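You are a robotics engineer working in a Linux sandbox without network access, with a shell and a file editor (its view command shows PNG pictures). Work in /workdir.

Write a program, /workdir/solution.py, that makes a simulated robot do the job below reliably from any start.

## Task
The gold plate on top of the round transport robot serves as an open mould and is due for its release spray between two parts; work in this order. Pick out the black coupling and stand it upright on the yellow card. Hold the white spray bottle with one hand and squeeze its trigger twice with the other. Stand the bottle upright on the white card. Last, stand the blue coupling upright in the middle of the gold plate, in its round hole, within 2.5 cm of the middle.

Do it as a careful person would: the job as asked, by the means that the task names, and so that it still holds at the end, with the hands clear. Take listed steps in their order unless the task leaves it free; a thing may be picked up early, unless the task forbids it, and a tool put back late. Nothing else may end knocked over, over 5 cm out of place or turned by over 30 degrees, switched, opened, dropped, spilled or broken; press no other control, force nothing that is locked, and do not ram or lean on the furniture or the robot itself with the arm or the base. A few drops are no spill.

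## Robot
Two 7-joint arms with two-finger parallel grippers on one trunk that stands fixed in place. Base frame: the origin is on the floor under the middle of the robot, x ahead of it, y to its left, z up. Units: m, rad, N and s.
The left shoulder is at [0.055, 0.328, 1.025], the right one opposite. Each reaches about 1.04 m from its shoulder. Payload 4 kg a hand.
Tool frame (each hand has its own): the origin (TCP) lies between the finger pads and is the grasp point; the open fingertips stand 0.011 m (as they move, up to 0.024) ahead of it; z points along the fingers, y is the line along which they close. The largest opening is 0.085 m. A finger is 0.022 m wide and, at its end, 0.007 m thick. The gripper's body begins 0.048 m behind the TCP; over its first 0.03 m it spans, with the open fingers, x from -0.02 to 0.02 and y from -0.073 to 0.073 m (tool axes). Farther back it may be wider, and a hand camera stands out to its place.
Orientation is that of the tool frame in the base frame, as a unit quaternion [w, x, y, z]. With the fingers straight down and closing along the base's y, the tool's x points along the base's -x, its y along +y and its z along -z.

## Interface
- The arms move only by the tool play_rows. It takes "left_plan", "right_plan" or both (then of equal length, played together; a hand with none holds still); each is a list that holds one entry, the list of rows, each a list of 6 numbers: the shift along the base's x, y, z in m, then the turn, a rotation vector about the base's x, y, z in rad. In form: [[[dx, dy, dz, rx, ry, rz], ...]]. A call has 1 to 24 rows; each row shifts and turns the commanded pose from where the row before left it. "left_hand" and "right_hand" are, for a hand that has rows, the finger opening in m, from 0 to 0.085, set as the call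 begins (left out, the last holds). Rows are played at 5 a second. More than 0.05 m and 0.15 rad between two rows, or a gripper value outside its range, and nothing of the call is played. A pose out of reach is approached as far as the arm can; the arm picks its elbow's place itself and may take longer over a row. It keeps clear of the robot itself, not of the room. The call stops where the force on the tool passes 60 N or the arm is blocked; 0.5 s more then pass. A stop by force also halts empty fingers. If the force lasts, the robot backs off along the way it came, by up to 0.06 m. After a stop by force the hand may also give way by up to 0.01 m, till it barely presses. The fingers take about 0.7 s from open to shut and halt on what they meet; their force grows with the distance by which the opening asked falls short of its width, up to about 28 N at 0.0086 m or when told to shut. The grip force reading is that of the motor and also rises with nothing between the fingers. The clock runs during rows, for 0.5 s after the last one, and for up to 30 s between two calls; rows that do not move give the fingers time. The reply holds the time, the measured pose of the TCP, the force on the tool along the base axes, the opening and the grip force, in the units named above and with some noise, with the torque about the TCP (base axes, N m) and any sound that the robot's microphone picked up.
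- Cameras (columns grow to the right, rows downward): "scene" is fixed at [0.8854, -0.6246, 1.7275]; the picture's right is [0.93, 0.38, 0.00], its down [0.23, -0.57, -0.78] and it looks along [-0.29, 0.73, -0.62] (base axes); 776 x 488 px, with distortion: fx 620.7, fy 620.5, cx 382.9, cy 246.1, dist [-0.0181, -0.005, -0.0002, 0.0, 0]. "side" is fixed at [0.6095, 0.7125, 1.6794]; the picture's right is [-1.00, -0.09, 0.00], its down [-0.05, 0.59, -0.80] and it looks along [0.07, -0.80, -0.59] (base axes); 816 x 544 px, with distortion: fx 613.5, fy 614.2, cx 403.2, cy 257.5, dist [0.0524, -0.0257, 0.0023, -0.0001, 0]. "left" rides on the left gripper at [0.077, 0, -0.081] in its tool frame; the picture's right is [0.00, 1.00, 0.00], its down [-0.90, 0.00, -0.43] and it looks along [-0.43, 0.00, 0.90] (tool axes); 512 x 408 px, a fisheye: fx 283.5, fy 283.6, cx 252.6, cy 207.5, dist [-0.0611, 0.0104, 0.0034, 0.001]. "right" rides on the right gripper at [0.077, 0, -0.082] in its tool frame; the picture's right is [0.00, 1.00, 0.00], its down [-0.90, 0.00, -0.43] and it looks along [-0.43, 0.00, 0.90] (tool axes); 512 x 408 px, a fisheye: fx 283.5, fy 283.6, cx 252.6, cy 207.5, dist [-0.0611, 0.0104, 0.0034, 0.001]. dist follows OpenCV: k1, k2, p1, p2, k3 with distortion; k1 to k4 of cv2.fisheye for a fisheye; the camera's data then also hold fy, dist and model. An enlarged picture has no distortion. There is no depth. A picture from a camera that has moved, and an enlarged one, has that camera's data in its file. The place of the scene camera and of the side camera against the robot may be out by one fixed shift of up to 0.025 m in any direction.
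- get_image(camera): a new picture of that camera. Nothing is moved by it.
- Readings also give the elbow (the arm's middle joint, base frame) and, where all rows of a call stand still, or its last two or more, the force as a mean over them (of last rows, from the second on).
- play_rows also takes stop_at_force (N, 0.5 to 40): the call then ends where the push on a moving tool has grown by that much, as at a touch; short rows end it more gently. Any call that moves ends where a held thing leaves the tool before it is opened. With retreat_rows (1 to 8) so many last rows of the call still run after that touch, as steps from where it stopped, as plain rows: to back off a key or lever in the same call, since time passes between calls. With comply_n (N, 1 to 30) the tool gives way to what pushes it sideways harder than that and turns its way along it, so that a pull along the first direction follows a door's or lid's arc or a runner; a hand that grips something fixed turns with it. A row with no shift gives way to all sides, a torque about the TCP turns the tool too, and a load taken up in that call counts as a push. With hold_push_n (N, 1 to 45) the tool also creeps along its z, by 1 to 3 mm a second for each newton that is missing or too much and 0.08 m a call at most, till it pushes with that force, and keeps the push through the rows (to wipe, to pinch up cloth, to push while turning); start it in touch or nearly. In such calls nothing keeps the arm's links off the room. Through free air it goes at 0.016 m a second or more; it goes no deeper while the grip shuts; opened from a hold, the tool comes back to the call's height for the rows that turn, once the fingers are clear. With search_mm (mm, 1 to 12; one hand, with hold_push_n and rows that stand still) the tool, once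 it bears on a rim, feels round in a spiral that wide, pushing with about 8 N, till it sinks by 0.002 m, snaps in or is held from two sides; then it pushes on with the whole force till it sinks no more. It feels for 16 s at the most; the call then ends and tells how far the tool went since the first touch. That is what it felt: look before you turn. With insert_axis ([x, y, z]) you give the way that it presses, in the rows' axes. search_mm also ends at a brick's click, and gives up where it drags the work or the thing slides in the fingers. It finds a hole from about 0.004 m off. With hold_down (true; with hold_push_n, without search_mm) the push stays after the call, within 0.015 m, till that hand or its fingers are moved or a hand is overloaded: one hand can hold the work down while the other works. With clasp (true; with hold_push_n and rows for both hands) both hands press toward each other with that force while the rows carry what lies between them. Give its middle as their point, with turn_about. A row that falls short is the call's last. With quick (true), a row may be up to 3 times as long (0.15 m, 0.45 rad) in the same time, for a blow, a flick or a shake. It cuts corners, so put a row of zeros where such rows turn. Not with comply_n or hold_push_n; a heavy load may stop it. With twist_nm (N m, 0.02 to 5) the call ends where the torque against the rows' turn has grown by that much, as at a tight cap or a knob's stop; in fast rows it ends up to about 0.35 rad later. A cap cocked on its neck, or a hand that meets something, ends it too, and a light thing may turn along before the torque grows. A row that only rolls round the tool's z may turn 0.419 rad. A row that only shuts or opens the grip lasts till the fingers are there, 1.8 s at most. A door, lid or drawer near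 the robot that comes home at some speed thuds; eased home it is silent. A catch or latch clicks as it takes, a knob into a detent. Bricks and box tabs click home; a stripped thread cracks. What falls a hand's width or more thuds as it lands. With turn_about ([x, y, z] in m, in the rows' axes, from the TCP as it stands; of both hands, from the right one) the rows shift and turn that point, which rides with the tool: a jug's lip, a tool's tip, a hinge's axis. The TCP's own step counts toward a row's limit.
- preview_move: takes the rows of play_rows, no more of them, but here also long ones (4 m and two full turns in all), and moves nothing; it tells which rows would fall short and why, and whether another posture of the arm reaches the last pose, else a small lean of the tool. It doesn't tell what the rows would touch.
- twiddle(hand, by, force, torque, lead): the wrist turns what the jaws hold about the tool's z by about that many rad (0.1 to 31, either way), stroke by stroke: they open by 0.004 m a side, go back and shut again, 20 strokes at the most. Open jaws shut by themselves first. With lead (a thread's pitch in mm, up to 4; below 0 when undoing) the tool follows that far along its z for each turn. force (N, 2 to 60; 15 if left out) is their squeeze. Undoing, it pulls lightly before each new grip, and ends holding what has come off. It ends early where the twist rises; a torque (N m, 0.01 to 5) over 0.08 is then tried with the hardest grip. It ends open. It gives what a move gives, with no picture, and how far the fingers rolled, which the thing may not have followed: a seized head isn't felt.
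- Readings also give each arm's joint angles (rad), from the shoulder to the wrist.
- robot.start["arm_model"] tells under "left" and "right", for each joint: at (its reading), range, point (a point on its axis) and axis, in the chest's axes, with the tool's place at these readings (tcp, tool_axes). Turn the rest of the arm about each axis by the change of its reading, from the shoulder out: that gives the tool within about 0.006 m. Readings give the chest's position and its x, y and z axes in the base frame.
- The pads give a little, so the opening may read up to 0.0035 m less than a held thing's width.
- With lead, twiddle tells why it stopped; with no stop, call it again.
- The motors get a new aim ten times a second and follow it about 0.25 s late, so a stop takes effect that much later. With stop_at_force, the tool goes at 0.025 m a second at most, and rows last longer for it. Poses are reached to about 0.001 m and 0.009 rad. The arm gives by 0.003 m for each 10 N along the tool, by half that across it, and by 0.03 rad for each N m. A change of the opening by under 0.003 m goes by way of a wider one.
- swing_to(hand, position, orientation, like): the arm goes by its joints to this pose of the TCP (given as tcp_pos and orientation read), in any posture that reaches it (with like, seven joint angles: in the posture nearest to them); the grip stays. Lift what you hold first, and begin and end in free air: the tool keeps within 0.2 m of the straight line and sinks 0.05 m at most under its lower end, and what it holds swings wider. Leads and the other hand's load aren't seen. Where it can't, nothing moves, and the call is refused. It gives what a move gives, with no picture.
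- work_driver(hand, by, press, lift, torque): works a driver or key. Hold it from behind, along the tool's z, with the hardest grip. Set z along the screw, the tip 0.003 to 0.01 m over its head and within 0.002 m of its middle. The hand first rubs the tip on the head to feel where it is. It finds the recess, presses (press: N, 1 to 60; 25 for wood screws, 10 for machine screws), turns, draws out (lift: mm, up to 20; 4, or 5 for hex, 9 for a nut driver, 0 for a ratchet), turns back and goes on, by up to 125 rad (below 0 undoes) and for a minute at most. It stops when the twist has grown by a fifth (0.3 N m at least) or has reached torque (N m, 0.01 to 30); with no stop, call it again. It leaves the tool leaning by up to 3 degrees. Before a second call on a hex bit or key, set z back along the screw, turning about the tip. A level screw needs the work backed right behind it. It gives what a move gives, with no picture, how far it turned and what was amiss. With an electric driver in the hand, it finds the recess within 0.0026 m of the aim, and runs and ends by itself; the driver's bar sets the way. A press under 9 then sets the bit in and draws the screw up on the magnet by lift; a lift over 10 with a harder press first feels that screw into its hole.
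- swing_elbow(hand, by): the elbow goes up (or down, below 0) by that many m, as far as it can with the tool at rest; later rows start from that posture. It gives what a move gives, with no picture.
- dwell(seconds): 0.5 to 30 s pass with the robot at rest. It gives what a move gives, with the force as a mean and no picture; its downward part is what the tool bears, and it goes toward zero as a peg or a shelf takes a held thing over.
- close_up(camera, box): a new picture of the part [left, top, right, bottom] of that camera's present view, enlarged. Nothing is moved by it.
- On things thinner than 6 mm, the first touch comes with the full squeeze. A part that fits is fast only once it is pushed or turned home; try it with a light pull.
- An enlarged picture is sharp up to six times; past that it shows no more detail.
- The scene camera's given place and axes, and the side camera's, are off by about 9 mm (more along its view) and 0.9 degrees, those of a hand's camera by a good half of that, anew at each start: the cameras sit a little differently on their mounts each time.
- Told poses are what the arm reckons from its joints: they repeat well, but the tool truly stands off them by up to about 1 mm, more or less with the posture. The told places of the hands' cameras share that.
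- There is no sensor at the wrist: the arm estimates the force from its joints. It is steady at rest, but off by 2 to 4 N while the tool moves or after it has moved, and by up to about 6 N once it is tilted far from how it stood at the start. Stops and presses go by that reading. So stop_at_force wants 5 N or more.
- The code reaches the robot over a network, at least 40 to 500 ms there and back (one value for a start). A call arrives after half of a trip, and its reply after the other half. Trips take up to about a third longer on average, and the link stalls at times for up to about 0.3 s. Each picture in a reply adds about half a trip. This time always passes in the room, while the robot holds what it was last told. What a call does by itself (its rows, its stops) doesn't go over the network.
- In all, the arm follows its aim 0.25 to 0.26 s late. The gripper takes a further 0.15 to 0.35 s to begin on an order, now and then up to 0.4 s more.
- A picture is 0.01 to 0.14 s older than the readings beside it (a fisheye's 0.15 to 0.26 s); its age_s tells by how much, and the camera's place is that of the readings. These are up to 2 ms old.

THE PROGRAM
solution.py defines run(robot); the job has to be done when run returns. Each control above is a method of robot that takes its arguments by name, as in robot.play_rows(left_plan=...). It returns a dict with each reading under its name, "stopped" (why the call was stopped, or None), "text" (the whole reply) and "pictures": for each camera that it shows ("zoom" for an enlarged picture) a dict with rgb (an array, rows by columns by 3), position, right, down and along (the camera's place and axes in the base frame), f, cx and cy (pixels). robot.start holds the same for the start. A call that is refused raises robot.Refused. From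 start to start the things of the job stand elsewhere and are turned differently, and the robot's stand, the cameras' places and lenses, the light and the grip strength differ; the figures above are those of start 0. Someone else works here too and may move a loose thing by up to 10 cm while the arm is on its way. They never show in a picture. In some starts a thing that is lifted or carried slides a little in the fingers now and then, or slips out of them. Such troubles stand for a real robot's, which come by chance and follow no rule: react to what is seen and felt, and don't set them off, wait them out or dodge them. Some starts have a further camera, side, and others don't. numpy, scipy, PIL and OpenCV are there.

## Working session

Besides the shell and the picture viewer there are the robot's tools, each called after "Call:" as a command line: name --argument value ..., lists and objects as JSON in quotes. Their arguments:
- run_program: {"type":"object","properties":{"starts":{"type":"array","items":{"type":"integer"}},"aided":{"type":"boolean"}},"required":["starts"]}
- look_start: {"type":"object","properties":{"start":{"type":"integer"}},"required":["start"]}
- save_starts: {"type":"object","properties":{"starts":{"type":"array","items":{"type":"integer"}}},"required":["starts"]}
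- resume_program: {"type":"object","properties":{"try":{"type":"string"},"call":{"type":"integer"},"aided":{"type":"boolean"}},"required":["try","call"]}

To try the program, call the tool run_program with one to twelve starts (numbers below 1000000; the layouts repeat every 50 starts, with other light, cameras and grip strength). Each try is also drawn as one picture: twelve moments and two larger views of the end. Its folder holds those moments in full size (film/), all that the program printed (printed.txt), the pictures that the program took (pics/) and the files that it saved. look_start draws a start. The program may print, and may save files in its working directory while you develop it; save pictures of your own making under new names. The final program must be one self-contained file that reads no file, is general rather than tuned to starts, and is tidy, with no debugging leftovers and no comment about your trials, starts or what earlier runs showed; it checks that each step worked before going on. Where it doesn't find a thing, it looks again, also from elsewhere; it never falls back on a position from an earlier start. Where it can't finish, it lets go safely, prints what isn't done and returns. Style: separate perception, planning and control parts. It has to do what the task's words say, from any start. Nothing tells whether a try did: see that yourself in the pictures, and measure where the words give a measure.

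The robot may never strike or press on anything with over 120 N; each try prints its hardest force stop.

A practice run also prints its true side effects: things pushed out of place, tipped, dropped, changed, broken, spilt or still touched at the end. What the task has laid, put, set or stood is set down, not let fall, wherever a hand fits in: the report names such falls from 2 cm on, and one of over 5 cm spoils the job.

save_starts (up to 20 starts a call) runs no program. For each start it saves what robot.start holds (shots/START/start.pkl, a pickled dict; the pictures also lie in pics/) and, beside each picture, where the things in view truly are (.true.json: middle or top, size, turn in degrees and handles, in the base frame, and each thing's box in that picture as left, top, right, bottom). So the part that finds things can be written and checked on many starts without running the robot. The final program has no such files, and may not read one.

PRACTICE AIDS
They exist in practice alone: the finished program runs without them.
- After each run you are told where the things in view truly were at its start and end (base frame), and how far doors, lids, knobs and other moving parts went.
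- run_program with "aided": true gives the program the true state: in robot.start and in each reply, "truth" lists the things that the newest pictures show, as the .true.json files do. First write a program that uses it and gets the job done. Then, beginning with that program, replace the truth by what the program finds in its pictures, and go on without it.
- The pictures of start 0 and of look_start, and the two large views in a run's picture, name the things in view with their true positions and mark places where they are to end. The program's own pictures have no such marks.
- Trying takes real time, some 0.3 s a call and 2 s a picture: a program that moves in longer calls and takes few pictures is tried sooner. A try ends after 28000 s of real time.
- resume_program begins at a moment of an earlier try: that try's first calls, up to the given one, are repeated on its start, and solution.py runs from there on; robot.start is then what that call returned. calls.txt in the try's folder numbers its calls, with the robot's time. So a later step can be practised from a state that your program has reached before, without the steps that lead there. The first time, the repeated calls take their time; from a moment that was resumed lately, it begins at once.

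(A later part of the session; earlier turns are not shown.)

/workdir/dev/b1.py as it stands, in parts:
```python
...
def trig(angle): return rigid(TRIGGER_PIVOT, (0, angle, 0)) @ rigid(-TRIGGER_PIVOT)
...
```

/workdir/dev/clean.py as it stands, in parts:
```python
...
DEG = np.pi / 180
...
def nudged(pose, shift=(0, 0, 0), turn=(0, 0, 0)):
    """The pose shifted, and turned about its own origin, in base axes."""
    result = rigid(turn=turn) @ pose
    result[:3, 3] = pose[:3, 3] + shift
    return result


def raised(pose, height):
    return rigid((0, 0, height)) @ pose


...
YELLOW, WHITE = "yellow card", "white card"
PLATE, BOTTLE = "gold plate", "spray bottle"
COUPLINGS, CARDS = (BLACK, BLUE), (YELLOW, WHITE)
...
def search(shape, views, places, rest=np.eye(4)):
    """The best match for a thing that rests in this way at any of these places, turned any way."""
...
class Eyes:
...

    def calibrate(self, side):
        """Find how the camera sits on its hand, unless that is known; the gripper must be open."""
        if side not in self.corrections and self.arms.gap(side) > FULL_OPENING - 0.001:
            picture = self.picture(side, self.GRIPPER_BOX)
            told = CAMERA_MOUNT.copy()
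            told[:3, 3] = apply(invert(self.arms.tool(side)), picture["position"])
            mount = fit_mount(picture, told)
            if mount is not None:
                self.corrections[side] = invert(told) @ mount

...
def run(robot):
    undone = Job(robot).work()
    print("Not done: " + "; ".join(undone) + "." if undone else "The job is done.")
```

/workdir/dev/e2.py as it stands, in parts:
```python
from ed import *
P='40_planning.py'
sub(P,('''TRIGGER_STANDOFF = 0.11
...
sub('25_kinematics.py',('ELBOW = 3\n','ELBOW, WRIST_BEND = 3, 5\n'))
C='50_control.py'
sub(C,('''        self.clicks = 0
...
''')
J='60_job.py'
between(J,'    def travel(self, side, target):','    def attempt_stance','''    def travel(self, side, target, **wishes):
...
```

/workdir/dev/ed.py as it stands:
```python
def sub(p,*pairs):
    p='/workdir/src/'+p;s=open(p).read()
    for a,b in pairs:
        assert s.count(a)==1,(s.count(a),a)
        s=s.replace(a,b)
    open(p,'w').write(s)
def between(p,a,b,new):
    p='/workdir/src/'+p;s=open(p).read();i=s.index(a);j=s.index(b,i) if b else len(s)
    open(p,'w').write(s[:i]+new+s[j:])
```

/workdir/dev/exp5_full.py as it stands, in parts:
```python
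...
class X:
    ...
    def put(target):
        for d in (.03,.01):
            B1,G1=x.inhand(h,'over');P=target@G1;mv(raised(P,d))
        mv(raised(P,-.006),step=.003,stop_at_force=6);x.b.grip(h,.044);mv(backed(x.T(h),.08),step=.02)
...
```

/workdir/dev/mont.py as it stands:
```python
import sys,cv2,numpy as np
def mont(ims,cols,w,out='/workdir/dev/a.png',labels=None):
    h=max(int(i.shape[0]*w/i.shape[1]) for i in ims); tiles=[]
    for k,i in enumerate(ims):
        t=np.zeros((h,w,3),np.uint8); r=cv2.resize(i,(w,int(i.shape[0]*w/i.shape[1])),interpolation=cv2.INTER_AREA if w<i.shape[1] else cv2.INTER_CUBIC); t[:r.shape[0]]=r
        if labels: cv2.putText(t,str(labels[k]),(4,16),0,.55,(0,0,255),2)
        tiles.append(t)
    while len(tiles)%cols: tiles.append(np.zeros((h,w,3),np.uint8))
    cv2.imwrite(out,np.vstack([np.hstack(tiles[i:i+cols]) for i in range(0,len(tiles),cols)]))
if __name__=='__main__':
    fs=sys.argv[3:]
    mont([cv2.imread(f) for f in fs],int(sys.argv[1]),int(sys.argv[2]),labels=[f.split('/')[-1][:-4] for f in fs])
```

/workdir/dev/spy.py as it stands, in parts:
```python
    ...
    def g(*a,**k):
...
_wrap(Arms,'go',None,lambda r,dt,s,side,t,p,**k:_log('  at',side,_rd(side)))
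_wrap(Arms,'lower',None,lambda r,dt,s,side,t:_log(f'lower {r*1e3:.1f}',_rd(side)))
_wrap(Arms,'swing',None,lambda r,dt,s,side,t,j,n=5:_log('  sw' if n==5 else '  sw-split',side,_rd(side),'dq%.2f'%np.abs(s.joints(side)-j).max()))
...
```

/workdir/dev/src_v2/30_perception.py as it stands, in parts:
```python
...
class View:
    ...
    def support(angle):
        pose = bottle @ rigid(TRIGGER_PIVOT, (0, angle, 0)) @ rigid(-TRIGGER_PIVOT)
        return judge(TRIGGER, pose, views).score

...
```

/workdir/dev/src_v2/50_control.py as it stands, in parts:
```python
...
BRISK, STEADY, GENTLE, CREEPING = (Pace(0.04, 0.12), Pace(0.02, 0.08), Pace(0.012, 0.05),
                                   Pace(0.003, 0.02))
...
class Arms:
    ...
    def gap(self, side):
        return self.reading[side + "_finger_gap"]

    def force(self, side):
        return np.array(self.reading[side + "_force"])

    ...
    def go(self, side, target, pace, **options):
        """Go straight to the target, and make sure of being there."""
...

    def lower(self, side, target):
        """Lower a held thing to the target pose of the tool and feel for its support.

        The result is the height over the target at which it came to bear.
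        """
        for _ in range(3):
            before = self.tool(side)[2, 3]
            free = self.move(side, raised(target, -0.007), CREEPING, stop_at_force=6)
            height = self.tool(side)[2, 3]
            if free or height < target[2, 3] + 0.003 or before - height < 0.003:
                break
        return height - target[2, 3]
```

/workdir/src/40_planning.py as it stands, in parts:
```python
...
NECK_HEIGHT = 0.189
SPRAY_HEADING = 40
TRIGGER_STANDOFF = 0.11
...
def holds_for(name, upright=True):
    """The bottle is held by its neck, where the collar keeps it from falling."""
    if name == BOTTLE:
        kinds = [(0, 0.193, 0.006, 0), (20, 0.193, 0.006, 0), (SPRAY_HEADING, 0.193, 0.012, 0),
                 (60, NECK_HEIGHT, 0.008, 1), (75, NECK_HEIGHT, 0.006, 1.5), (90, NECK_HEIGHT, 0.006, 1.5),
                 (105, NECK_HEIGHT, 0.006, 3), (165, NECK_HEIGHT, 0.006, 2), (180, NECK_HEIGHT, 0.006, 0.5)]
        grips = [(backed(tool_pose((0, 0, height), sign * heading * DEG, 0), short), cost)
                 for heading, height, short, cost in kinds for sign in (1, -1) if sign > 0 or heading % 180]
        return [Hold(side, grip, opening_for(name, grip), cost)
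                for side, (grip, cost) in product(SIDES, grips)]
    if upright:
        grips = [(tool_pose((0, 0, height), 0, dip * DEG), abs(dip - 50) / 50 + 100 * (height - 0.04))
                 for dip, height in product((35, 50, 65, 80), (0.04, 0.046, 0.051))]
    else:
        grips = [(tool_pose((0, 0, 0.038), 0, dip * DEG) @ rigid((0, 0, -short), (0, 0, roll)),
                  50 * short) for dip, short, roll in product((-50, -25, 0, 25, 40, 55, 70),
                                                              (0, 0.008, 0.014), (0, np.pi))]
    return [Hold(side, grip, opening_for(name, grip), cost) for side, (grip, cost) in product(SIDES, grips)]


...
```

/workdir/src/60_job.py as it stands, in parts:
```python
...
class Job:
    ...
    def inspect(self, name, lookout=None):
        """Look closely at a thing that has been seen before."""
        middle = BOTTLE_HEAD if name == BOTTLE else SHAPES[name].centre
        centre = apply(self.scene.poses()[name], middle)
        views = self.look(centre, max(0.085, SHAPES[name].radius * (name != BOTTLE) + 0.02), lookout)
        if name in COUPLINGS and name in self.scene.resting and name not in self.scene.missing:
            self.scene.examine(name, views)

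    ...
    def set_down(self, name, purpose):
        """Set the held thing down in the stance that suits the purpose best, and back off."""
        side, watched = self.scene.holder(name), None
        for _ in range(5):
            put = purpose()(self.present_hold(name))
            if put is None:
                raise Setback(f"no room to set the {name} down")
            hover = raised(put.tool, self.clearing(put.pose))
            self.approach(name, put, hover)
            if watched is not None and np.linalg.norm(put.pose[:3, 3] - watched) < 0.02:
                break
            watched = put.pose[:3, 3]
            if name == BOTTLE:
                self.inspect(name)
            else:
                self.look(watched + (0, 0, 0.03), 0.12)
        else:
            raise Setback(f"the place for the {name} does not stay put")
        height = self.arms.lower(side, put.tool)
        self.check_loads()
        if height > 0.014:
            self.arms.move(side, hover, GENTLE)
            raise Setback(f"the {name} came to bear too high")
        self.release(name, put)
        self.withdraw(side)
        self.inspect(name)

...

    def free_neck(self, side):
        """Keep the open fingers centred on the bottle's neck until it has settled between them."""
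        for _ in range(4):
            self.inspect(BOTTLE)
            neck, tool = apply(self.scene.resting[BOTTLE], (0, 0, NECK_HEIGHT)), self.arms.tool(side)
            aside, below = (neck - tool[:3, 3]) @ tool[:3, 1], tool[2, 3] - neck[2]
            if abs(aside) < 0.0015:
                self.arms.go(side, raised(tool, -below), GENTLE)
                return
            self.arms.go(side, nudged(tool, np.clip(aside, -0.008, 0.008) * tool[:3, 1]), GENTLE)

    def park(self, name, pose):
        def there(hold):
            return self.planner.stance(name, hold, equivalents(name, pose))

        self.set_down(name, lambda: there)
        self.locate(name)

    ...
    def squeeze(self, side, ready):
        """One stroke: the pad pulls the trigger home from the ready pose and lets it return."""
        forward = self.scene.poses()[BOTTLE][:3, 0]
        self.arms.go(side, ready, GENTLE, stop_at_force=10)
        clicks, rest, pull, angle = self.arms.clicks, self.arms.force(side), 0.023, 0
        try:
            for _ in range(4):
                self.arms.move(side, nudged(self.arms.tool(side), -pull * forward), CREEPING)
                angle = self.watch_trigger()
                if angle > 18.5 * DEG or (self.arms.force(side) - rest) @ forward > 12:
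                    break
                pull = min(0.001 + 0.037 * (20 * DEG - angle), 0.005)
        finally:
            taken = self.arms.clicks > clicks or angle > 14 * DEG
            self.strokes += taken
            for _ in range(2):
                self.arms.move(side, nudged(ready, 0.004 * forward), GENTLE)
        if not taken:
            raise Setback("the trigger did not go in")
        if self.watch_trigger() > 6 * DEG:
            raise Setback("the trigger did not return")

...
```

```bash
cd /workdir && cat > dev/bl.py <<'EOF'
import sys,re
# bottle log: python3 dev/bl.py RUN_startK t0 t1
t0,t1=float(sys.argv[2]),float(sys.argv[3]);t=0;name=sys.argv[4] if len(sys.argv)>4 else 'spray bottle'
for l in open(f'/workdir/runs/{sys.argv[1]}/log.txt'):
    l=l.rstrip()
    if l.startswith('['): t=float(l[1:7])
    if not t0<=t<=t1: continue
    if l.startswith('  '):
        if l.strip().startswith(name): print('    ',l.strip()[15:])
    elif 'route' not in l and 'calibrate' not in l:
        l=re.sub(r' q\[.*?\]','',l);l=re.sub(r'pics\[.*?\]','',l) if 'p' not in sys.argv else l;l=re.sub(r' +',' ',l).replace('missing[]','');print(l[:170])
EOF
python3 dev/bl.py 025_start1 60 215
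```

```text
[ 61.6] at left [0.484 0.193 1.154] gap0.0433 f0.0 F[-0.3, -0.6, -1.2]
[ 66.5] sw left [0.35 0.34 1.43] gap0.0433 f0.0 F[-0.1, -0.7, -1.4] dq0.02
[ 67.8] look#4 1.9s 
       [ 0.653 -0.134  1.04 ] a0.06 seen27 e-4,+0,+2 r+0,+3,+6 lean0/0 trig-0.0
[ 67.8] examine black coupling [0.534 0.188 1.04 ] axis[0. 0. 1.] 1.3s
[ 67.8] pick spray bottle right [ 0.641 -0.132 1.233] h-11 dip-0 x1.0 grip[ -9. -8. 193.] c0.6 | park - 0.3s
[ 74.7] grip right 0.07 [ 0.35 -0.34 1.43] gap0.0699 f0.2 F[-1.9, -0.4, 0.0]
[ 83.1] sw right [ 0.509 -0.173 1.282] gap0.0703 f0.0 F[-1.6, -2.2, 3.4] dq0.06
[ 85.4] sw right [ 0.562 -0.116 1.233] gap0.0703 f0.1 F[-2.7, -3.0, 3.4] dq0.02
[ 86.8] look#6 1.5s 
       [ 0.656 -0.137  1.04 ] a0.34 seen51 e-0,+2,+2 r+0,+3,+3 lean0/0 trig-0.0
[ 86.8] pick spray bottle right [ 0.644 -0.134 1.233] h-14 dip-0 x1.0 grip[ -9. -8. 193.] c0.3 | park - 0.2s
[ 91.2] at right [ 0.566 -0.115 1.233] gap0.0703 f0.0 F[-3.3, -3.0, 2.8]
[ 91.2] sw right [ 0.566 -0.115 1.233] gap0.0703 f0.0 F[-3.3, -3.0, 2.8] dq0.02
[ 95.2] at right [ 0.646 -0.134 1.233] gap0.0699 f0.1 F[-2.9, -3.9, 3.8]
[ 96.8] grip right 0.0 [ 0.645 -0.134 1.234] gap0.03 f23.3 F[-2.2, -1.5, 6.6]
[ 98.3] at right [ 0.646 -0.134 1.258] gap0.03 f22.6 F[-2.2, -3.4, -4.6]
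[ 99.6] look#7 0.6s 
     H [ 0.663 -0.136  1.062] a0.51 seen65 e-0,+2,-1 r+2,+2,+1 lean2/0 trig-0.0 true [h43 d13 z196 dip2 roll-2] est [h42 d12 z196 dip2 roll1]
[ 106.1] sw right [ 0.584 -0.173 1.259] gap0.03 f23.0 F[-1.9, -2.8, -4.1] dq0.11
[ 109.9] sw right [ 0.469 -0.126 1.261] gap0.03 f22.5 F[-2.9, -3.0, -6.1] dq0.02
[ 113.6] sw right [ 0.575 -0.296 1.261] gap0.03 f22.9 F[-0.4, -3.8, -6.3] dq0.11
[ 117.2] sw right [ 0.399 -0.288 1.265] gap0.03 f22.5 F[-1.1, -1.3, -8.5] dq0.04
[ 120.6] at right [ 0.399 -0.288 1.266] gap0.03 f22.9 F[-2.2, -1.7, -8.4]
[ 121.9] look#8 0.2s 
     H [ 0.292 -0.249  1.106] a0.00 seen0 e+1,+2,-0 r+4,+6,+2 lean35/31 trig-0.0 true [h44 d14 z196 dip3 roll-6] est [h42 d12 z196 dip2 roll1]
[ 124.4] grip left 0.0 [0.35 0.34 1.43] gap0.0 f18.9 F[-1.1, 0.4, -0.5]
[ 128.3] sw left [ 0.409 -0.133 1.288] gap0.0 f18.1 F[-0.4, 0.1, 0.1] dq0.01
[ 129.6] trigger 1 clicks0 e+0,+0,+0 r+0,+1,+2 lean29/31 trig-0.0 true [h44 d14 z196 dip3 roll-6] est [h42 d14 z196 dip3 roll-5] F-0.8
[ 132.8] at left [ 0.428 -0.188 1.272] gap0.0 f18.8 F[-2.1, 0.8, -1.1]
[ 135.6] at left [ 0.445 -0.233 1.256] gap0.0 f17.9 F[-1.3, -1.1, -0.5]
[ 139.4] trigger 15 clicks1 e+0,-0,+1 r+0,+1,+1 lean29/30 trig13.1 true [h44 d14 z197 dip4 roll-6] est [h42 d14 z196 dip3 roll-5] F7.5
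[ 143.1] trigger 18 clicks1 e+0,+0,+1 r+0,+2,+2 lean29/30 trig15.7 true [h44 d14 z197 dip4 roll-6] est [h42 d14 z196 dip3 roll-5] F7.9
[ 146.8] trigger 19 clicks1 e+0,+0,+1 r+0,+1,+2 lean29/30 trig15.9 true [h44 d14 z197 dip4 roll-6] est [h42 d14 z196 dip3 roll-5] F9.7
[ 151.7] trigger 1 clicks1 e-1,-0,+1 r-1,+0,+1 lean28/30 trig-0.0 true [h44 d14 z197 dip3 roll-6] est [h43 d14 z196 dip3 roll-6] F-2.5
[ 154.1] at left [ 0.446 -0.234 1.254] gap0.0 f18.4 F[-1.5, 0.5, -1.3]
[ 157.9] trigger 15 clicks2 e-0,-0,+0 r-1,+1,+1 lean28/30 trig13.6 true [h44 d14 z197 dip4 roll-6] est [h43 d14 z196 dip3 roll-6] F8.3
[ 161.7] trigger 17 clicks2 e-1,-1,+1 r-1,+2,+1 lean28/30 trig15.7 true [h44 d14 z197 dip4 roll-6] est [h43 d15 z196 dip2 roll-6] F8.9
[ 165.4] trigger 17 clicks2 e-1,-1,+1 r-1,+1,+1 lean28/30 trig15.9 true [h44 d14 z197 dip4 roll-6] est [h43 d15 z196 dip2 roll-6] F11.1
[ 169.1] trigger 18 clicks2 e-0,-1,+2 r-1,+1,+1 lean28/30 trig16.2 true [h44 d14 z198 dip4 roll-6] est [h43 d15 z196 dip2 roll-6] F12.8
[ 174.6] trigger 0 clicks2 e-0,-0,+1 r-1,+1,+1 lean29/30 trig-0.0 true [h44 d14 z197 dip4 roll-6] est [h43 d15 z196 dip2 roll-6] F-1.1
[ 183.3] sw left [0.349 0.34 1.43 ] gap0.0 f18.2 F[-0.3, -0.6, -0.5] dq0.01
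[ 186.1] at right [ 0.398 -0.288 1.266] gap0.0296 f23.3 F[-1.3, -1.9, -8.7]
[ 189.6] sw right [ 0.525 -0.089 1.262] gap0.0296 f22.9 F[-1.7, -2.4, -9.8] dq0.02
[ 190.9] look#19 1.1s 
     H [ 0.526 -0.08   1.066] a0.72 seen94 e-0,-0,+2 r-1,+1,+1 lean0/2 trig-0.0 true [h44 d14 z198 dip4 roll-5] est [h43 d15 z196 dip2 roll-6]
[ 194.6] at right [ 0.524 -0.09 1.262] gap0.0296 f22.3 F[-2.0, -3.2, -10.6]
[ 194.6] sw right [ 0.524 -0.09 1.262] gap0.0296 f22.3 F[-2.0, -3.2, -10.6] dq0.02
[ 197.5] lower 1.9 [ 0.524 -0.09 1.239] gap0.0296 f23.2 F[-1.0, -2.5, -6.0] stop:stopped in row 11 (right hand): the force on the tool changed by as much as was asked; th
[ 199.2] grip right 0.07 [ 0.525 -0.09 1.238] gap0.0707 f0.1 F[-2.0, -2.4, -6.7]
[ 200.5] look#20 1.1s 
       [ 0.504 -0.087  1.042] a0.71 seen71 e+1,+2,-0 r-2,+1,-1 lean0/3 trig-0.0
[ 204.1] at right [ 0.517 -0.09 1.239] gap0.0707 f0.0 F[-0.3, -1.4, -6.7]
[ 205.4] look#21 0.7s 
       [ 0.497 -0.086  1.042] a0.67 seen72 e+1,+2,-1 r-2,-1,+1 lean0/4 trig-0.0
[ 208.8] at right [ 0.508 -0.089 1.24 ] gap0.0707 f0.0 F[-1.6, -2.4, -6.0]
[ 210.1] look#22 0.7s 
       [ 0.488 -0.086  1.042] a0.61 seen76 e+1,+3,-2 r-2,-2,-3 lean0/5 trig-0.0
[ 213.3] at right [ 0.5 -0.089 1.24 ] gap0.0707 f0.0 F[-0.8, -2.1, -7.1]
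[ 214.7] look#23 0.9s 
       [ 0.481 -0.086  1.042] a0.58 seen78 e+2,+3,-2 r-2,-2,-2 lean0/5 trig-0.0
```

```bash
cd /workdir && grep -E "look#(19|20|21|22|23|24) " runs/025_start1/log.txt; ls runs/025_start1/pics/*.png | wc -l; awk '$2>195 && $2<232' runs/025_start1/calls.txt | tr '\n' ';'
```

```text
[ 190.9] look#19 pics[42, 43, 44] 1.1s missing[]
[ 200.5] look#20 pics[45, 46, 47] 1.1s missing[]
[ 205.4] look#21 pics[48, 49, 50] 0.7s missing[]
[ 210.1] look#22 pics[51, 52, 53] 0.7s missing[]
[ 214.7] look#23 pics[54, 55, 56] 0.9s missing[]
[ 225.3] look#24 pics[57, 58, 59, 60] 2.2s missing['spray bottle']
114
113 197.5 s play_rows;114 199.2 s play_rows;115 200.5 s dwell;116 200.8 s close_up;117 201.3 s close_up;118 201.8 s close_up;119 204.1 s play_rows;120 205.4 s dwell;121 205.8 s close_up;122 206.3 s close_up;123 206.7 s close_up;124 208.8 s play_rows;125 210.1 s dwell;126 210.4 s close_up;127 210.8 s close_up;128 211.3 s close_up;129 213.3 s play_rows;130 214.7 s dwell;131 215.0 s close_up;132 215.4 s close_up;133 215.9 s close_up;134 218.0 s play_rows;135 220.2 s play_rows;136 224.0 s swing_to;137 225.3 s dwell;138 225.6 s close_up;139 226.1 s close_up;140 226.6 s close_up;141 227.0 s close_up;142 231.0 s dwell;143 231.3 s close_up;144 231.7 s close_up;
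```

```bash
cd /workdir && python3 dev/mont.py 3 520 runs/025_start1/pics/{112,117,118,123,132,133}_zoom.png 2>&1 | tail -2 ; ls runs/025_start1/pics/*.png | sed -n 44,50p
```

```text
              ^^^^^^^
AttributeError: 'NoneType' object has no attribute 'shape'
runs/025_start1/pics/124_zoom.png
runs/025_start1/pics/125_zoom.png
runs/025_start1/pics/133_zoom.png
runs/025_start1/pics/134_zoom.png
runs/025_start1/pics/135_zoom.png
runs/025_start1/pics/141_zoom.png
runs/025_start1/pics/142_zoom.png
```

```bash
cd /workdir && cat > dev/pic.py <<'EOF'
# python3 dev/pic.py RUN cols width n...   (n = picture numbers of the log)
import sys,glob,subprocess
F=sorted(glob.glob(f'/workdir/runs/{sys.argv[1]}/pics/*_zoom.png'),key=lambda f:int(f.split('/')[-1].split('_')[0]))
subprocess.run(['python3','/workdir/dev/mont.py',sys.argv[2],sys.argv[3],*[F[int(n)-1] for n in sys.argv[4:]]])
EOF
python3 dev/pic.py 025_start1 3 500 44 47 56 43 46 55
```

```text
(no output)
```

View /workdir/dev/a.png

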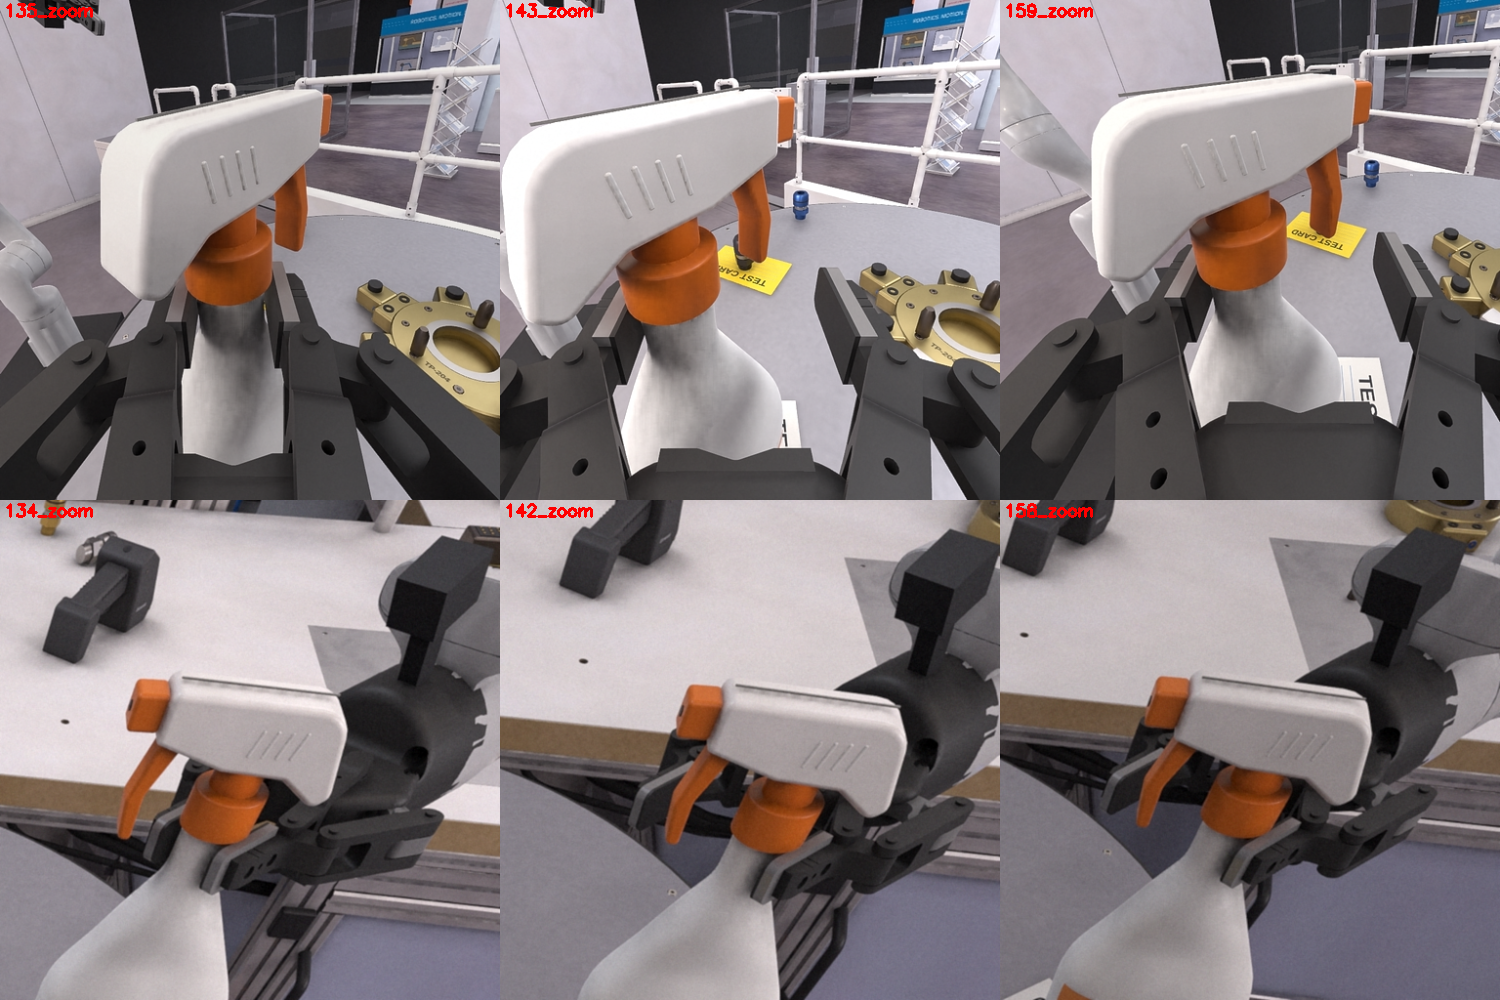

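```bash
cd /workdir && python3 dev/bl.py 025_start23 0 400 | grep -E "trigger|lower|grip (left|right) 0.07|SETB" | cut -c1-150 | awk '/trigger/{c++; if(c%3) next} 1'; python3 dev/bl.py 025_start27 0 400 | grep -E "trigger|lower|grip (left|right) 0.07|SETB" | cut -c1-150| awk '/trigger/{c++; if(c%3) next} 1'
```

```text
[ 46.5] !! SETBACK in check_loads the black coupling slipped out of the fingers
[ 91.8] lower 3.2 [0.419 0.016 1.096] gap0.0288 f25.3 F[-1.8, -0.8, 0.6] stop:stopped in row 3 (left hand): the force on the tool changed by as much a
[ 107.2] grip left 0.07 [0.35 0.34 1.43] gap0.0705 f0.1 F[0.2, -1.9, -1.4]
[ 175.6] trigger 19 clicks1 e-2,+2,+2 r+2,+2,-1 lean31/33 trig17.1 true [h-44 d12 z200 dip3 roll2] est [h-44 d14 z198 dip-0 roll2] F7.4
[ 186.5] trigger 19 clicks2 e-2,+2,+1 r+2,+2,-1 lean31/33 trig17.7 true [h-44 d12 z199 dip2 roll2] est [h-44 d14 z198 dip-0 roll2] F8.6
[ 215.7] lower 0.7 [ 0.583 -0.106 1.24 ] gap0.0293 f26.3 F[1.2, 0.0, -3.8] stop:stopped in row 11 (left hand): the force on the tool changed by as muc
[ 217.6] grip left 0.07 [ 0.582 -0.107 1.24 ] gap0.0705 f0.2 F[1.6, -0.3, -1.8]
[ 239.7] !! SETBACK in place the spray bottle does not stand as it should on the white card
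[ 297.3] !! SETBACK in locate the black coupling can't be found
[ 345.9] !! SETBACK in locate the black coupling can't be found
[ 396.0] !! SETBACK in locate the black coupling can't be found
[ 55.0] lower 3.6 [0.435 0.054 1.097] gap0.0289 f25.3 F[-2.5, 0.2, 2.5] stop:stopped in row 3 (left hand): the force on the tool changed by as much as
[ 70.4] grip right 0.07 [ 0.35 -0.34 1.43] gap0.0699 f0.1 F[-2.6, 0.7, -1.1]
[ 126.0] trigger 18 clicks1 e-1,+1,+2 r+0,+2,+2 lean30/31 trig16.9 true [h43 d13 z198 dip6 roll-6] est [h41 d13 z196 dip5 roll-5] F6.3
[ 134.4] trigger 1 clicks1 e-0,-0,+2 r+0,+2,+2 lean30/31 trig-0.0 true [h42 d12 z197 dip6 roll-6] est [h41 d13 z196 dip5 roll-5] F-3.2
[ 145.4] trigger 1 clicks2 e-1,-0,+1 r+0,+2,+2 lean30/31 trig-0.0 true [h42 d12 z197 dip6 roll-6] est [h41 d13 z196 dip5 roll-5] F-3.4
[ 166.5] lower 1.6 [ 0.527 -0.096 1.241] gap0.0296 f26.3 F[-1.3, -0.1, -4.3] stop:stopped in row 11 (right hand): the force on the tool changed by as 
[ 168.3] grip right 0.07 [ 0.527 -0.096 1.241] gap0.0703 f0.0 F[-0.6, 0.3, 1.6]
[ 218.9] lower -1.2 [0.648 0.128 1.099] gap0.0296 f25.8 F[-1.5, 0.1, -0.1] stop:stopped in row 18 (left hand): the force on the tool changed by as muc
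```

```bash
cd /workdir && cat > dev/e3.py <<'EOF'
from ed import *
sub('50_control.py',('def lower(self, side, target):','def lower(self, side, target, force):'),
('''        """Lower a held thing to the target pose of the tool and feel for its support.
''','''        """Lower a held thing to the target pose of the tool, till its support takes this force.
'''),
('raised(target, -0.007), CREEPING, stop_at_force=6)','raised(target, -0.008), CREEPING, stop_at_force=force)'))
sub('60_job.py',('height = self.arms.lower(side, put.tool)','height = self.arms.lower(side, put.tool, 17 if name == BOTTLE else 6)'),
('if angle > 18.5 * DEG or (self.arms.force(side) - rest) @ forward > 12:','if angle > 20.5 * DEG or (self.arms.force(side) - rest) @ forward > 11:'),
('0.001 + 0.037 * (20 * DEG - angle)','0.001 + 0.037 * (22 * DEG - angle)'))
between('60_job.py','    def free_neck(self, side):','    def park(','''    def free_neck(self, side):
        """Get the open fingers clear of the bottle's collar, by which it could hang on one of them,
        and keep them centred on its neck until it has settled."""
        tool = self.arms.tool(side)
        self.arms.go(side, raised(tool, self.scene.resting[BOTTLE][2, 3] + 0.19 - tool[2, 3]), GENTLE)
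        for _ in range(4):
            self.inspect(BOTTLE)
            tool = self.arms.tool(side)
            aside = (self.scene.resting[BOTTLE] - tool)[:3, 3] @ np.r_[tool[:2, 1], 0]
            if abs(aside) < self.arms.gap(side) / 2 - 0.019:
                return
            self.arms.go(side, nudged(tool, np.clip(aside, -0.008, 0.008) * tool[:3, 1]), GENTLE)

''')
sub('40_planning.py',('(SPRAY_HEADING, 0.193, 0.012, 0)','(SPRAY_HEADING, 0.193, 0.0135, 0)'),('SPRAY_HEADING = 40','SPRAY_HEADING = 38'))
EOF
PYTHONPATH=dev python3 dev/e3.py && sed -i "s/_wrap(Arms,'lower',None,lambda r,dt,s,side,t:/_wrap(Arms,'lower',None,lambda r,dt,s,side,t,f:/" dev/spy.py && python3 dev/build.py spy few && cat > dev/sum.py <<'EOF'
import sys,glob,re
for d in sorted(glob.glob(f'/workdir/runs/{sys.argv[1]}_*'),key=lambda d:int(d.split('start')[1])):
    L=open(d+'/log.txt').read().splitlines();out=[];best=None
    for l in L:
        t=l[1:7].strip().split('.')[0]
        if 'SETBACK' in l: out.append(f"!!{t}:"+l.split('SETBACK in')[1][:70])
        elif ' trigger ' in l and l[0]=='[':
            a=int(re.search(r'trigger (\S+)',l)[1]);tr=re.search(r'trig([-\d.]+)',l);g=re.search(r'true \[(\S+ \S+)',l) or re.search('()',l);F=l.split(' F')[-1]
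            if a>6: best=f"T{a}/{tr[1] if tr else ''}/F{F}[{g[1]}]"
            elif best: out.append(best);best=None
        elif re.search(r'grip \w+ 0.0 ',l) and 'gap0.0 ' not in l: out.append('G%s'%t+re.search(r'gap0(\S+) f(\d+)',l).expand(r':\1/\2'))
        elif ' lower ' in l: out.append('L'+l.split('lower ')[1].split()[0]+'/'+re.search(r'F\[.*, (\S+)\]  ?q',l)[1])
        elif 'Traceback' in l: out.append('TRACEBACK')
    print(d.split('start')[1],' '.join(out))
EOF
```

```text
1941 lines
```

Call:
run_program --starts '[23,1,5]' --aided true

```text
start 23: the program ran to its end; ended at 588 s after 345 calls; force stops 0; side effects: spray tipped; spray on the floor; spray was dropped, not set down; picture: runs/026_start23/film.png
truly, at the start (base frame, m): black coupling middle [0.718, 0.056, 1.075], turned -45.0 degrees; index card middle [0.418, 0.016, 1.041], turned 92.0 degrees; spray bottle middle [0.755, -0.156, 1.175], turned -137.0 degrees; spray bottle trigger middle [0.782, -0.131, 1.265], turned to -0.0 degrees (shut 0.0, open 20.0); index card middle [0.584, -0.112, 1.041], turned 164.0 degrees; blue coupling middle [0.617, 0.3, 1.067], turned -142.0 degrees; large tool plate middle [0.714, 0.064, 1.07], turned -65.0 degrees; load booking button middle [0.681, 0.417, 0.835], slid to -0.0 (shut 0.0, open 0.004)
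truly, at the end (base frame, m): black coupling middle [0.416, 0.017, 1.07], turned -73.0 degrees; index card middle [0.418, 0.016, 1.041], turned 92.0 degrees; spray bottle middle [0.336, -0.594, 0.027], turned 97.0 degrees; spray bottle trigger middle [0.251, -0.641, 0.025], turned to -0.0 degrees (shut 0.0, open 20.0); index card middle [0.584, -0.112, 1.041], turned 164.0 degrees; blue coupling middle [0.719, 0.054, 1.075], turned -122.0 degrees; large tool plate middle [0.714, 0.064, 1.07], turned -65.0 degrees
truly, parts that move: spray bottle trigger turns from 0 (shut) to 20 (open) degrees: -0 at the start, -0 to 20 on the way, -0 at the end; load booking button slides from 0 (shut) to 4 (open) mm: -0 at the start, -0 to -0 on the way, -0 at the end; transport robot stop button slides from 0 (shut) to 8 (open) mm: 0 at the start, 0 to 0 on the way, 0 at the end; transport robot power switch turns from 0 (shut) to 90 (open) degrees: 90 at the start, 90 to 90 on the way, 90 at the end
Setback: the spray bottle does not stand as it should on the white card.
Setback: the spray bottle can't be found.
Setback: the spray bottle can't be found.
Setback: the spray bottle can't be found.
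Setback: the spray bottle can't be found.
Setback: the spray bottle can't be found.
undone ['stand the spray bottle on the white card'] regrasps 0 clicks 2 pics 138 cpu81

start 1: the program ran to its end; ended at 396 s after 235 calls; force stops 0; side effects: none; picture: runs/026_start1/film.png
truly, at the start (base frame, m): black coupling middle [0.754, 0.02, 1.075], turned -45.0 degrees; index card middle [0.535, 0.187, 1.041], turned 146.0 degrees; spray bottle middle [0.655, -0.139, 1.175], turned 123.0 degrees; spray bottle trigger middle [0.676, -0.169, 1.265], turned to -0.0 degrees (shut 0.0, open 20.0); index card middle [0.523, -0.078, 1.041], turned -96.0 degrees; blue coupling middle [0.659, 0.334, 1.067], turned -171.0 degrees; large tool plate middle [0.75, 0.028, 1.07], turned -65.0 degrees
truly, at the end (base frame, m): black coupling middle [0.535, 0.189, 1.07], turned -50.0 degrees; index card middle [0.535, 0.187, 1.041], turned 146.0 degrees; spray bottle middle [0.522, -0.089, 1.177], turned -117.0 degrees; spray bottle trigger middle [0.539, -0.056, 1.267], turned to -0.0 degrees (shut 0.0, open 20.0); index card middle [0.522, -0.079, 1.041], turned -96.0 degrees; blue coupling middle [0.754, 0.02, 1.075], turned -156.0 degrees; large tool plate middle [0.75, 0.028, 1.07], turned -65.0 degrees
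truly, parts that move: spray bottle trigger turns from 0 (shut) to 20 (open) degrees: -0 at the start, -0 to 19.8 on the way, -0 at the end; transport robot stop button slides from 0 (shut) to 8 (open) mm: 0 at the start, 0 to 0 on the way, 0 at the end
Setback: the spray bottle does not stand as it should on the white card.
undone [] regrasps 0 clicks 2 pics 99 cpu61

start 5: the program ran to its end; ended at 411 s after 258 calls; force stops 0; side effects: none; picture: runs/026_start5/film.png
truly, at the start (base frame, m): black coupling middle [0.724, 0.065, 1.075], turned -45.0 degrees; index card middle [0.477, 0.007, 1.041], turned 46.0 degrees; spray bottle middle [0.822, -0.195, 1.175], turned -52.0 degrees; spray bottle trigger middle [0.799, -0.166, 1.265], turned to -0.0 degrees (shut 0.0, open 20.0); index card middle [0.61, -0.081, 1.041], turned -43.0 degrees; blue coupling middle [0.742, 0.291, 1.067], turned -29.0 degrees; large tool plate middle [0.72, 0.074, 1.07], turned -65.0 degrees
truly, at the end (base frame, m): black coupling middle [0.478, 0.008, 1.07], turned -49.0 degrees; index card middle [0.477, 0.007, 1.041], turned 46.0 degrees; spray bottle middle [0.617, -0.083, 1.177], turned 147.0 degrees; spray bottle trigger middle [0.648, -0.103, 1.267], turned to -0.0 degrees (shut 0.0, open 20.0); index card middle [0.61, -0.081, 1.041], turned -43.0 degrees; blue coupling middle [0.722, 0.065, 1.075], turned -5.0 degrees; large tool plate middle [0.72, 0.074, 1.07], turned -65.0 degrees
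truly, parts that move: spray bottle trigger turns from 0 (shut) to 20 (open) degrees: -0 at the start, -0 to 19.5 on the way, -0 at the end; transport robot stop button slides from 0 (shut) to 8 (open) mm: 0 at the start, 0 to 0 on the way, 0 at the end
Setback: the left arm did not arrive: stopped (left hand): the held thing left the tool; the commanded pose is now the measured one.
undone [] regrasps 0 clicks 2 pics 98 cpu61
```

```bash
cd /workdir && python3 dev/sum.py 026; grep -n " lower \| grip [a-z]* 0.07" runs/026_start23/log.txt | cut -c1-60
```

```text
1 G44:.0289/22 L0.5/1.0 G99:.0304/23 T22/19.8/F8.3[h42 d11] T21/19.2/F10.2[h43 d11] L1.8/-5.0 !!222: place the spray bottle does not stand as it should on the white card G246:.03/22 L2.3/-3.1 G303:.0296/22 L-0.7/1.0 G358:.0304/22 L2.2/-4.8
5 G36:.0288/20 L0.5/-2.6 G83:.0304/20 L-1.8/2.4 G159:.0304/20 T23/19.5/F9.7[h42 d10] T21/17.7/F10.9[h42 d10] L-0.4/4.5 G278:.0293/21 !!282: swing the left arm did not arrive: stopped (left hand): the held thin G309:.0293/20 L-0.2/3.4 G363:.0299/21 L-0.1/4.8
23 G44:.0293/25 L1.4/0.2 G92:.03/25 T21/20.0/F9.2[h-39 d11] T21/20.0/F8.8[h-39 d11] L0.0/4.0 G231:.0295/25 L-1.4/2.1 G282:.03/25 L-8.8/-8.5 !!344: place the spray bottle does not stand as it should on the white card !!397: locate the spray bottle can't be found !!444: locate the spray bottle can't be found !!490: locate the spray bottle can't be found !!540: locate the spray bottle can't be found !!588: locate the spray bottle can't be found
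43:[  57.0] lower 1.4 [0.421 0.015 1.094] gap0.0293 f26.1 F[
57:[  72.3] grip left 0.07 [0.35 0.34 1.43] gap0.0705 f0.1 F
130:[ 191.6] lower 0.0 [ 0.578 -0.103  1.239] gap0.0295 f26.
131:[ 193.9] grip left 0.07 [ 0.578 -0.103  1.239] gap0.0705
182:[ 246.9] lower -1.4 [0.719 0.054 1.098] gap0.0295 f25.9 
196:[ 261.5] grip right 0.07 [ 0.35 -0.34  1.43] gap0.07 f0.
258:[ 314.4] lower -8.8 [ 0.806 -0.487  1.229] gap0.0293 f25
259:[ 315.7] grip right 0.07 [ 0.806 -0.488  1.229] gap0.069
```

```bash
cd /workdir && python3 dev/bl.py 026_start1 180 225 | cut -c1-140; echo; python3 dev/bl.py 026_start23 185 300 white | grep -A1 "look#" | grep -v "^--" | paste - - | cut -c1-120
```

```text
[ 181.0] sw left [0.35 0.34 1.43] gap0.0 f18.2 F[-0.2, -1.4, 0.1] dq0.01
[ 183.8] at right [ 0.35 -0.224 1.264] gap0.03 f22.6 F[-2.3, -1.7, -7.6]
[ 187.8] sw right [ 0.376 -0.079 1.333] gap0.03 f22.8 F[-2.1, -3.8, -8.5] dq0.03
[ 190.1] sw right [ 0.524 -0.092 1.261] gap0.03 f22.5 F[-2.2, -3.6, -8.4] dq0.02
[ 191.4] look#18 1.5s 
     H [ 0.523 -0.078  1.067] a0.72 seen91 e+1,+0,+2 r-0,+1,+2 lean1/3 trig-0.0 true [h43 d12 z197 dip5 roll-5] est [h41 d11 z195 dip4 roll-
[ 195.4] at right [ 0.524 -0.093 1.262] gap0.03 f22.6 F[-1.5, -2.3, -9.5]
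[ 195.4] sw right [ 0.524 -0.093 1.262] gap0.03 f22.6 F[-1.5, -2.3, -9.5] dq0.02
[ 198.8] lower 1.8 [ 0.522 -0.093 1.238] gap0.03 f22.8 F[-1.5, -3.6, -5.0] stop:stopped in row 12 (right hand): the force on the tool change
[ 200.4] grip right 0.07 [ 0.524 -0.092 1.238] gap0.0699 f0.1 F[-2.1, -2.3, -6.9]
[ 201.5] at right [ 0.522 -0.092 1.233] gap0.0703 f0.9 F[-3.8, -1.7, 0.8]
[ 202.8] look#19 1.2s 
       [ 0.502 -0.092  1.042] a0.68 seen72 e-1,+1,+0 r-2,+3,+1 lean0/2 trig-0.0
[ 206.4] at right [ 0.515 -0.093 1.232] gap0.0699 f0.0 F[-0.8, -2.6, -0.8]
[ 207.7] look#20 0.7s 
       [ 0.496 -0.088  1.042] a0.74 seen73 e-2,+2,+2 r+0,+3,+1 lean0/0 trig-0.0
[ 210.9] at right [ 0.507 -0.091 1.233] gap0.0699 f0.0 F[-1.9, -3.2, -1.1]
[ 212.3] look#21 0.7s 
       [ 0.496 -0.088  1.042] a0.71 seen77 e-2,+2,+2 r+0,+3,+1 lean0/0 trig-0.0
[ 217.0] at right [ 0.502 -0.171 1.239] gap0.0699 f0.1 F[-1.3, -2.1, -1.2]
[ 220.9] sw right [ 0.35 -0.34 1.43] gap0.0699 f0.1 F[-1.1, -0.4, 1.1] dq0.03
[ 222.2] look#22 1.3s 
       [ 0.497 -0.089  1.042] a0.41 seen64 e-2,+0,+2 r+0,+3,+0 lean0/0 trig-0.0
[ 222.2] !! SETBACK in place the spray bottle does not stand as it should on the white card

[ 185.7] look#18 1.2s 	       [ 0.586 -0.112  1.04 ] a0.16 seen11 e+2,-0,+0
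[ 196.5] look#19 1.9s 	       [ 0.586 -0.112  1.04 ] a-0.11 seen10 e+2,-0,+0
[ 213.7] look#20 1.8s 	       [ 0.586 -0.112  1.04 ] a-0.31 seen18 e+2,-0,+0
[ 222.5] look#21 0.9s 	       [ 0.586 -0.112  1.04 ] a-0.13 seen11 e+2,-0,+0
[ 240.1] look#23 1.2s 	       [ 0.718 -0.266  1.04 ] a0.87 seen42 e+134,-154,+25
[ 256.9] look#24 1.4s 	       [ 0.718 -0.266  1.04 ] a0.17 seen54 e+134,-154,+25
[ 274.0] look#26 1.2s 	       [ 0.718 -0.266  1.04 ] a-1.00 seen54 e+134,-154,+25
[ 287.6] look#27 0.8s 	       [ 0.912 -0.553  1.04 ] a0.98 seen70 e+328,-441,+46
```

```bash
cd /workdir && cat dev/looks.py | head -40; grep -E "look#(23|27) " runs/026_start23/log.txt; python3 dev/looks.py 026_start23 "white card" 23 27
```

```text
import pickle,glob,sys,types
exec(open('/workdir/dev/clean.py').read())
np.set_printoptions(precision=3,suppress=True,linewidth=200)
S0=pickle.load(open('/workdir/shots/0/start.pkl','rb'))
def load(run):
    d=glob.glob(f'/workdir/runs/{run}*')[0];return pickle.load(open(d+'/looks.pkl','rb')),sorted(glob.glob(d+'/pics/*_zoom.png'))
def rebuild(look,files):
    arms=Arms(types.SimpleNamespace(start={**S0,**look['reading']}));s=Scene(arms);s.top=look['top'];s.greys=dict(look['greys']);s.resting=dict(look['resting']);s.held=dict(look['held']);s.missing=set(look['missing'])
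    views=[View(side,dict(p,rgb=cv2.imread(files[p['n']-1])[:,:,::-1].copy()),pose,a) for side,p,pose,a in look['views']]
    return s,views
def overlay(s,views,name,pose=None,crop=None):
    s.attend(views,name);out=[];sh=SHAPES[name];pose=s.poses()[name] if pose is None else pose
    for v in views:
        im=v.picture['rgb'][:,:,::-1].copy();m=cv2.applyColorMap(((v.maps[sh.key]+1)*127).astype(np.uint8),cv2.COLORMAP_JET)
        c,w=v.paint(sh,pose);full=np.zeros(im.shape[:2],np.uint8);full[w]=c==sh.key
        cs=cv2.findContours(full,cv2.RETR_LIST,cv2.CHAIN_APPROX_NONE)[0];cv2.drawContours(m,cs,-1,(255,255,255),1)
        both=[im,m]
        if crop:
            ctr=apply(pose,BOTTLE_HEAD if name==BOTTLE else sh.centre);px=v.pixels(ctr);r=crop*v.picture['f']/v.distance(ctr)
            M=np.array([[150/r,0,150-px[0]*150/r],[0,150/r,150-px[1]*150/r]]);both=[cv2.warpAffine(b,M,(300,300),flags=cv2.INTER_CUBIC) for b in both]
        out.append(np.vstack(both))
    return np.hstack(out)
if __name__=='__main__':
    L,F=load(sys.argv[1]);name=[n for n in SHAPES if n.startswith(sys.argv[2])][0];rows=[]
    for k in sys.argv[3:]:
        s,views=rebuild(L[int(k)],F);s.update(views);rows.append(overlay(s,views,name,crop=.06 if name in COUPLINGS else .12))
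        print(k,s.poses()[name][:3,3],judge(SHAPES[name],s.poses()[name],views)[1:],s.greys)
    w=max(r.shape[1] for r in rows);cv2.imwrite('/workdir/dev/a.png',np.vstack([np.pad(r,((0,0),(0,w-r.shape[1]),(0,0))) for r in rows]))
[ 240.1] look#23 pics[53, 54, 55] 1.2s missing[]
[ 287.6] look#27 pics[63, 64, 65] 0.8s missing[]
23 [ 0.718 -0.266  1.04 ] (np.float64(0.003714259006586286), np.float64(0.8740718082186768), np.float64(0.004249375133326627)) {'left': array([142., 141., 153.]), 'right': array([167., 159., 169.])}
27 [ 0.912 -0.553  1.04 ] (np.float64(0.006879197360131123), np.float64(0.9837252590657448), np.float64(0.0069930067330632294)) {'left': array([157., 155., 167.]), 'right': array([181., 174., 189.])}
```

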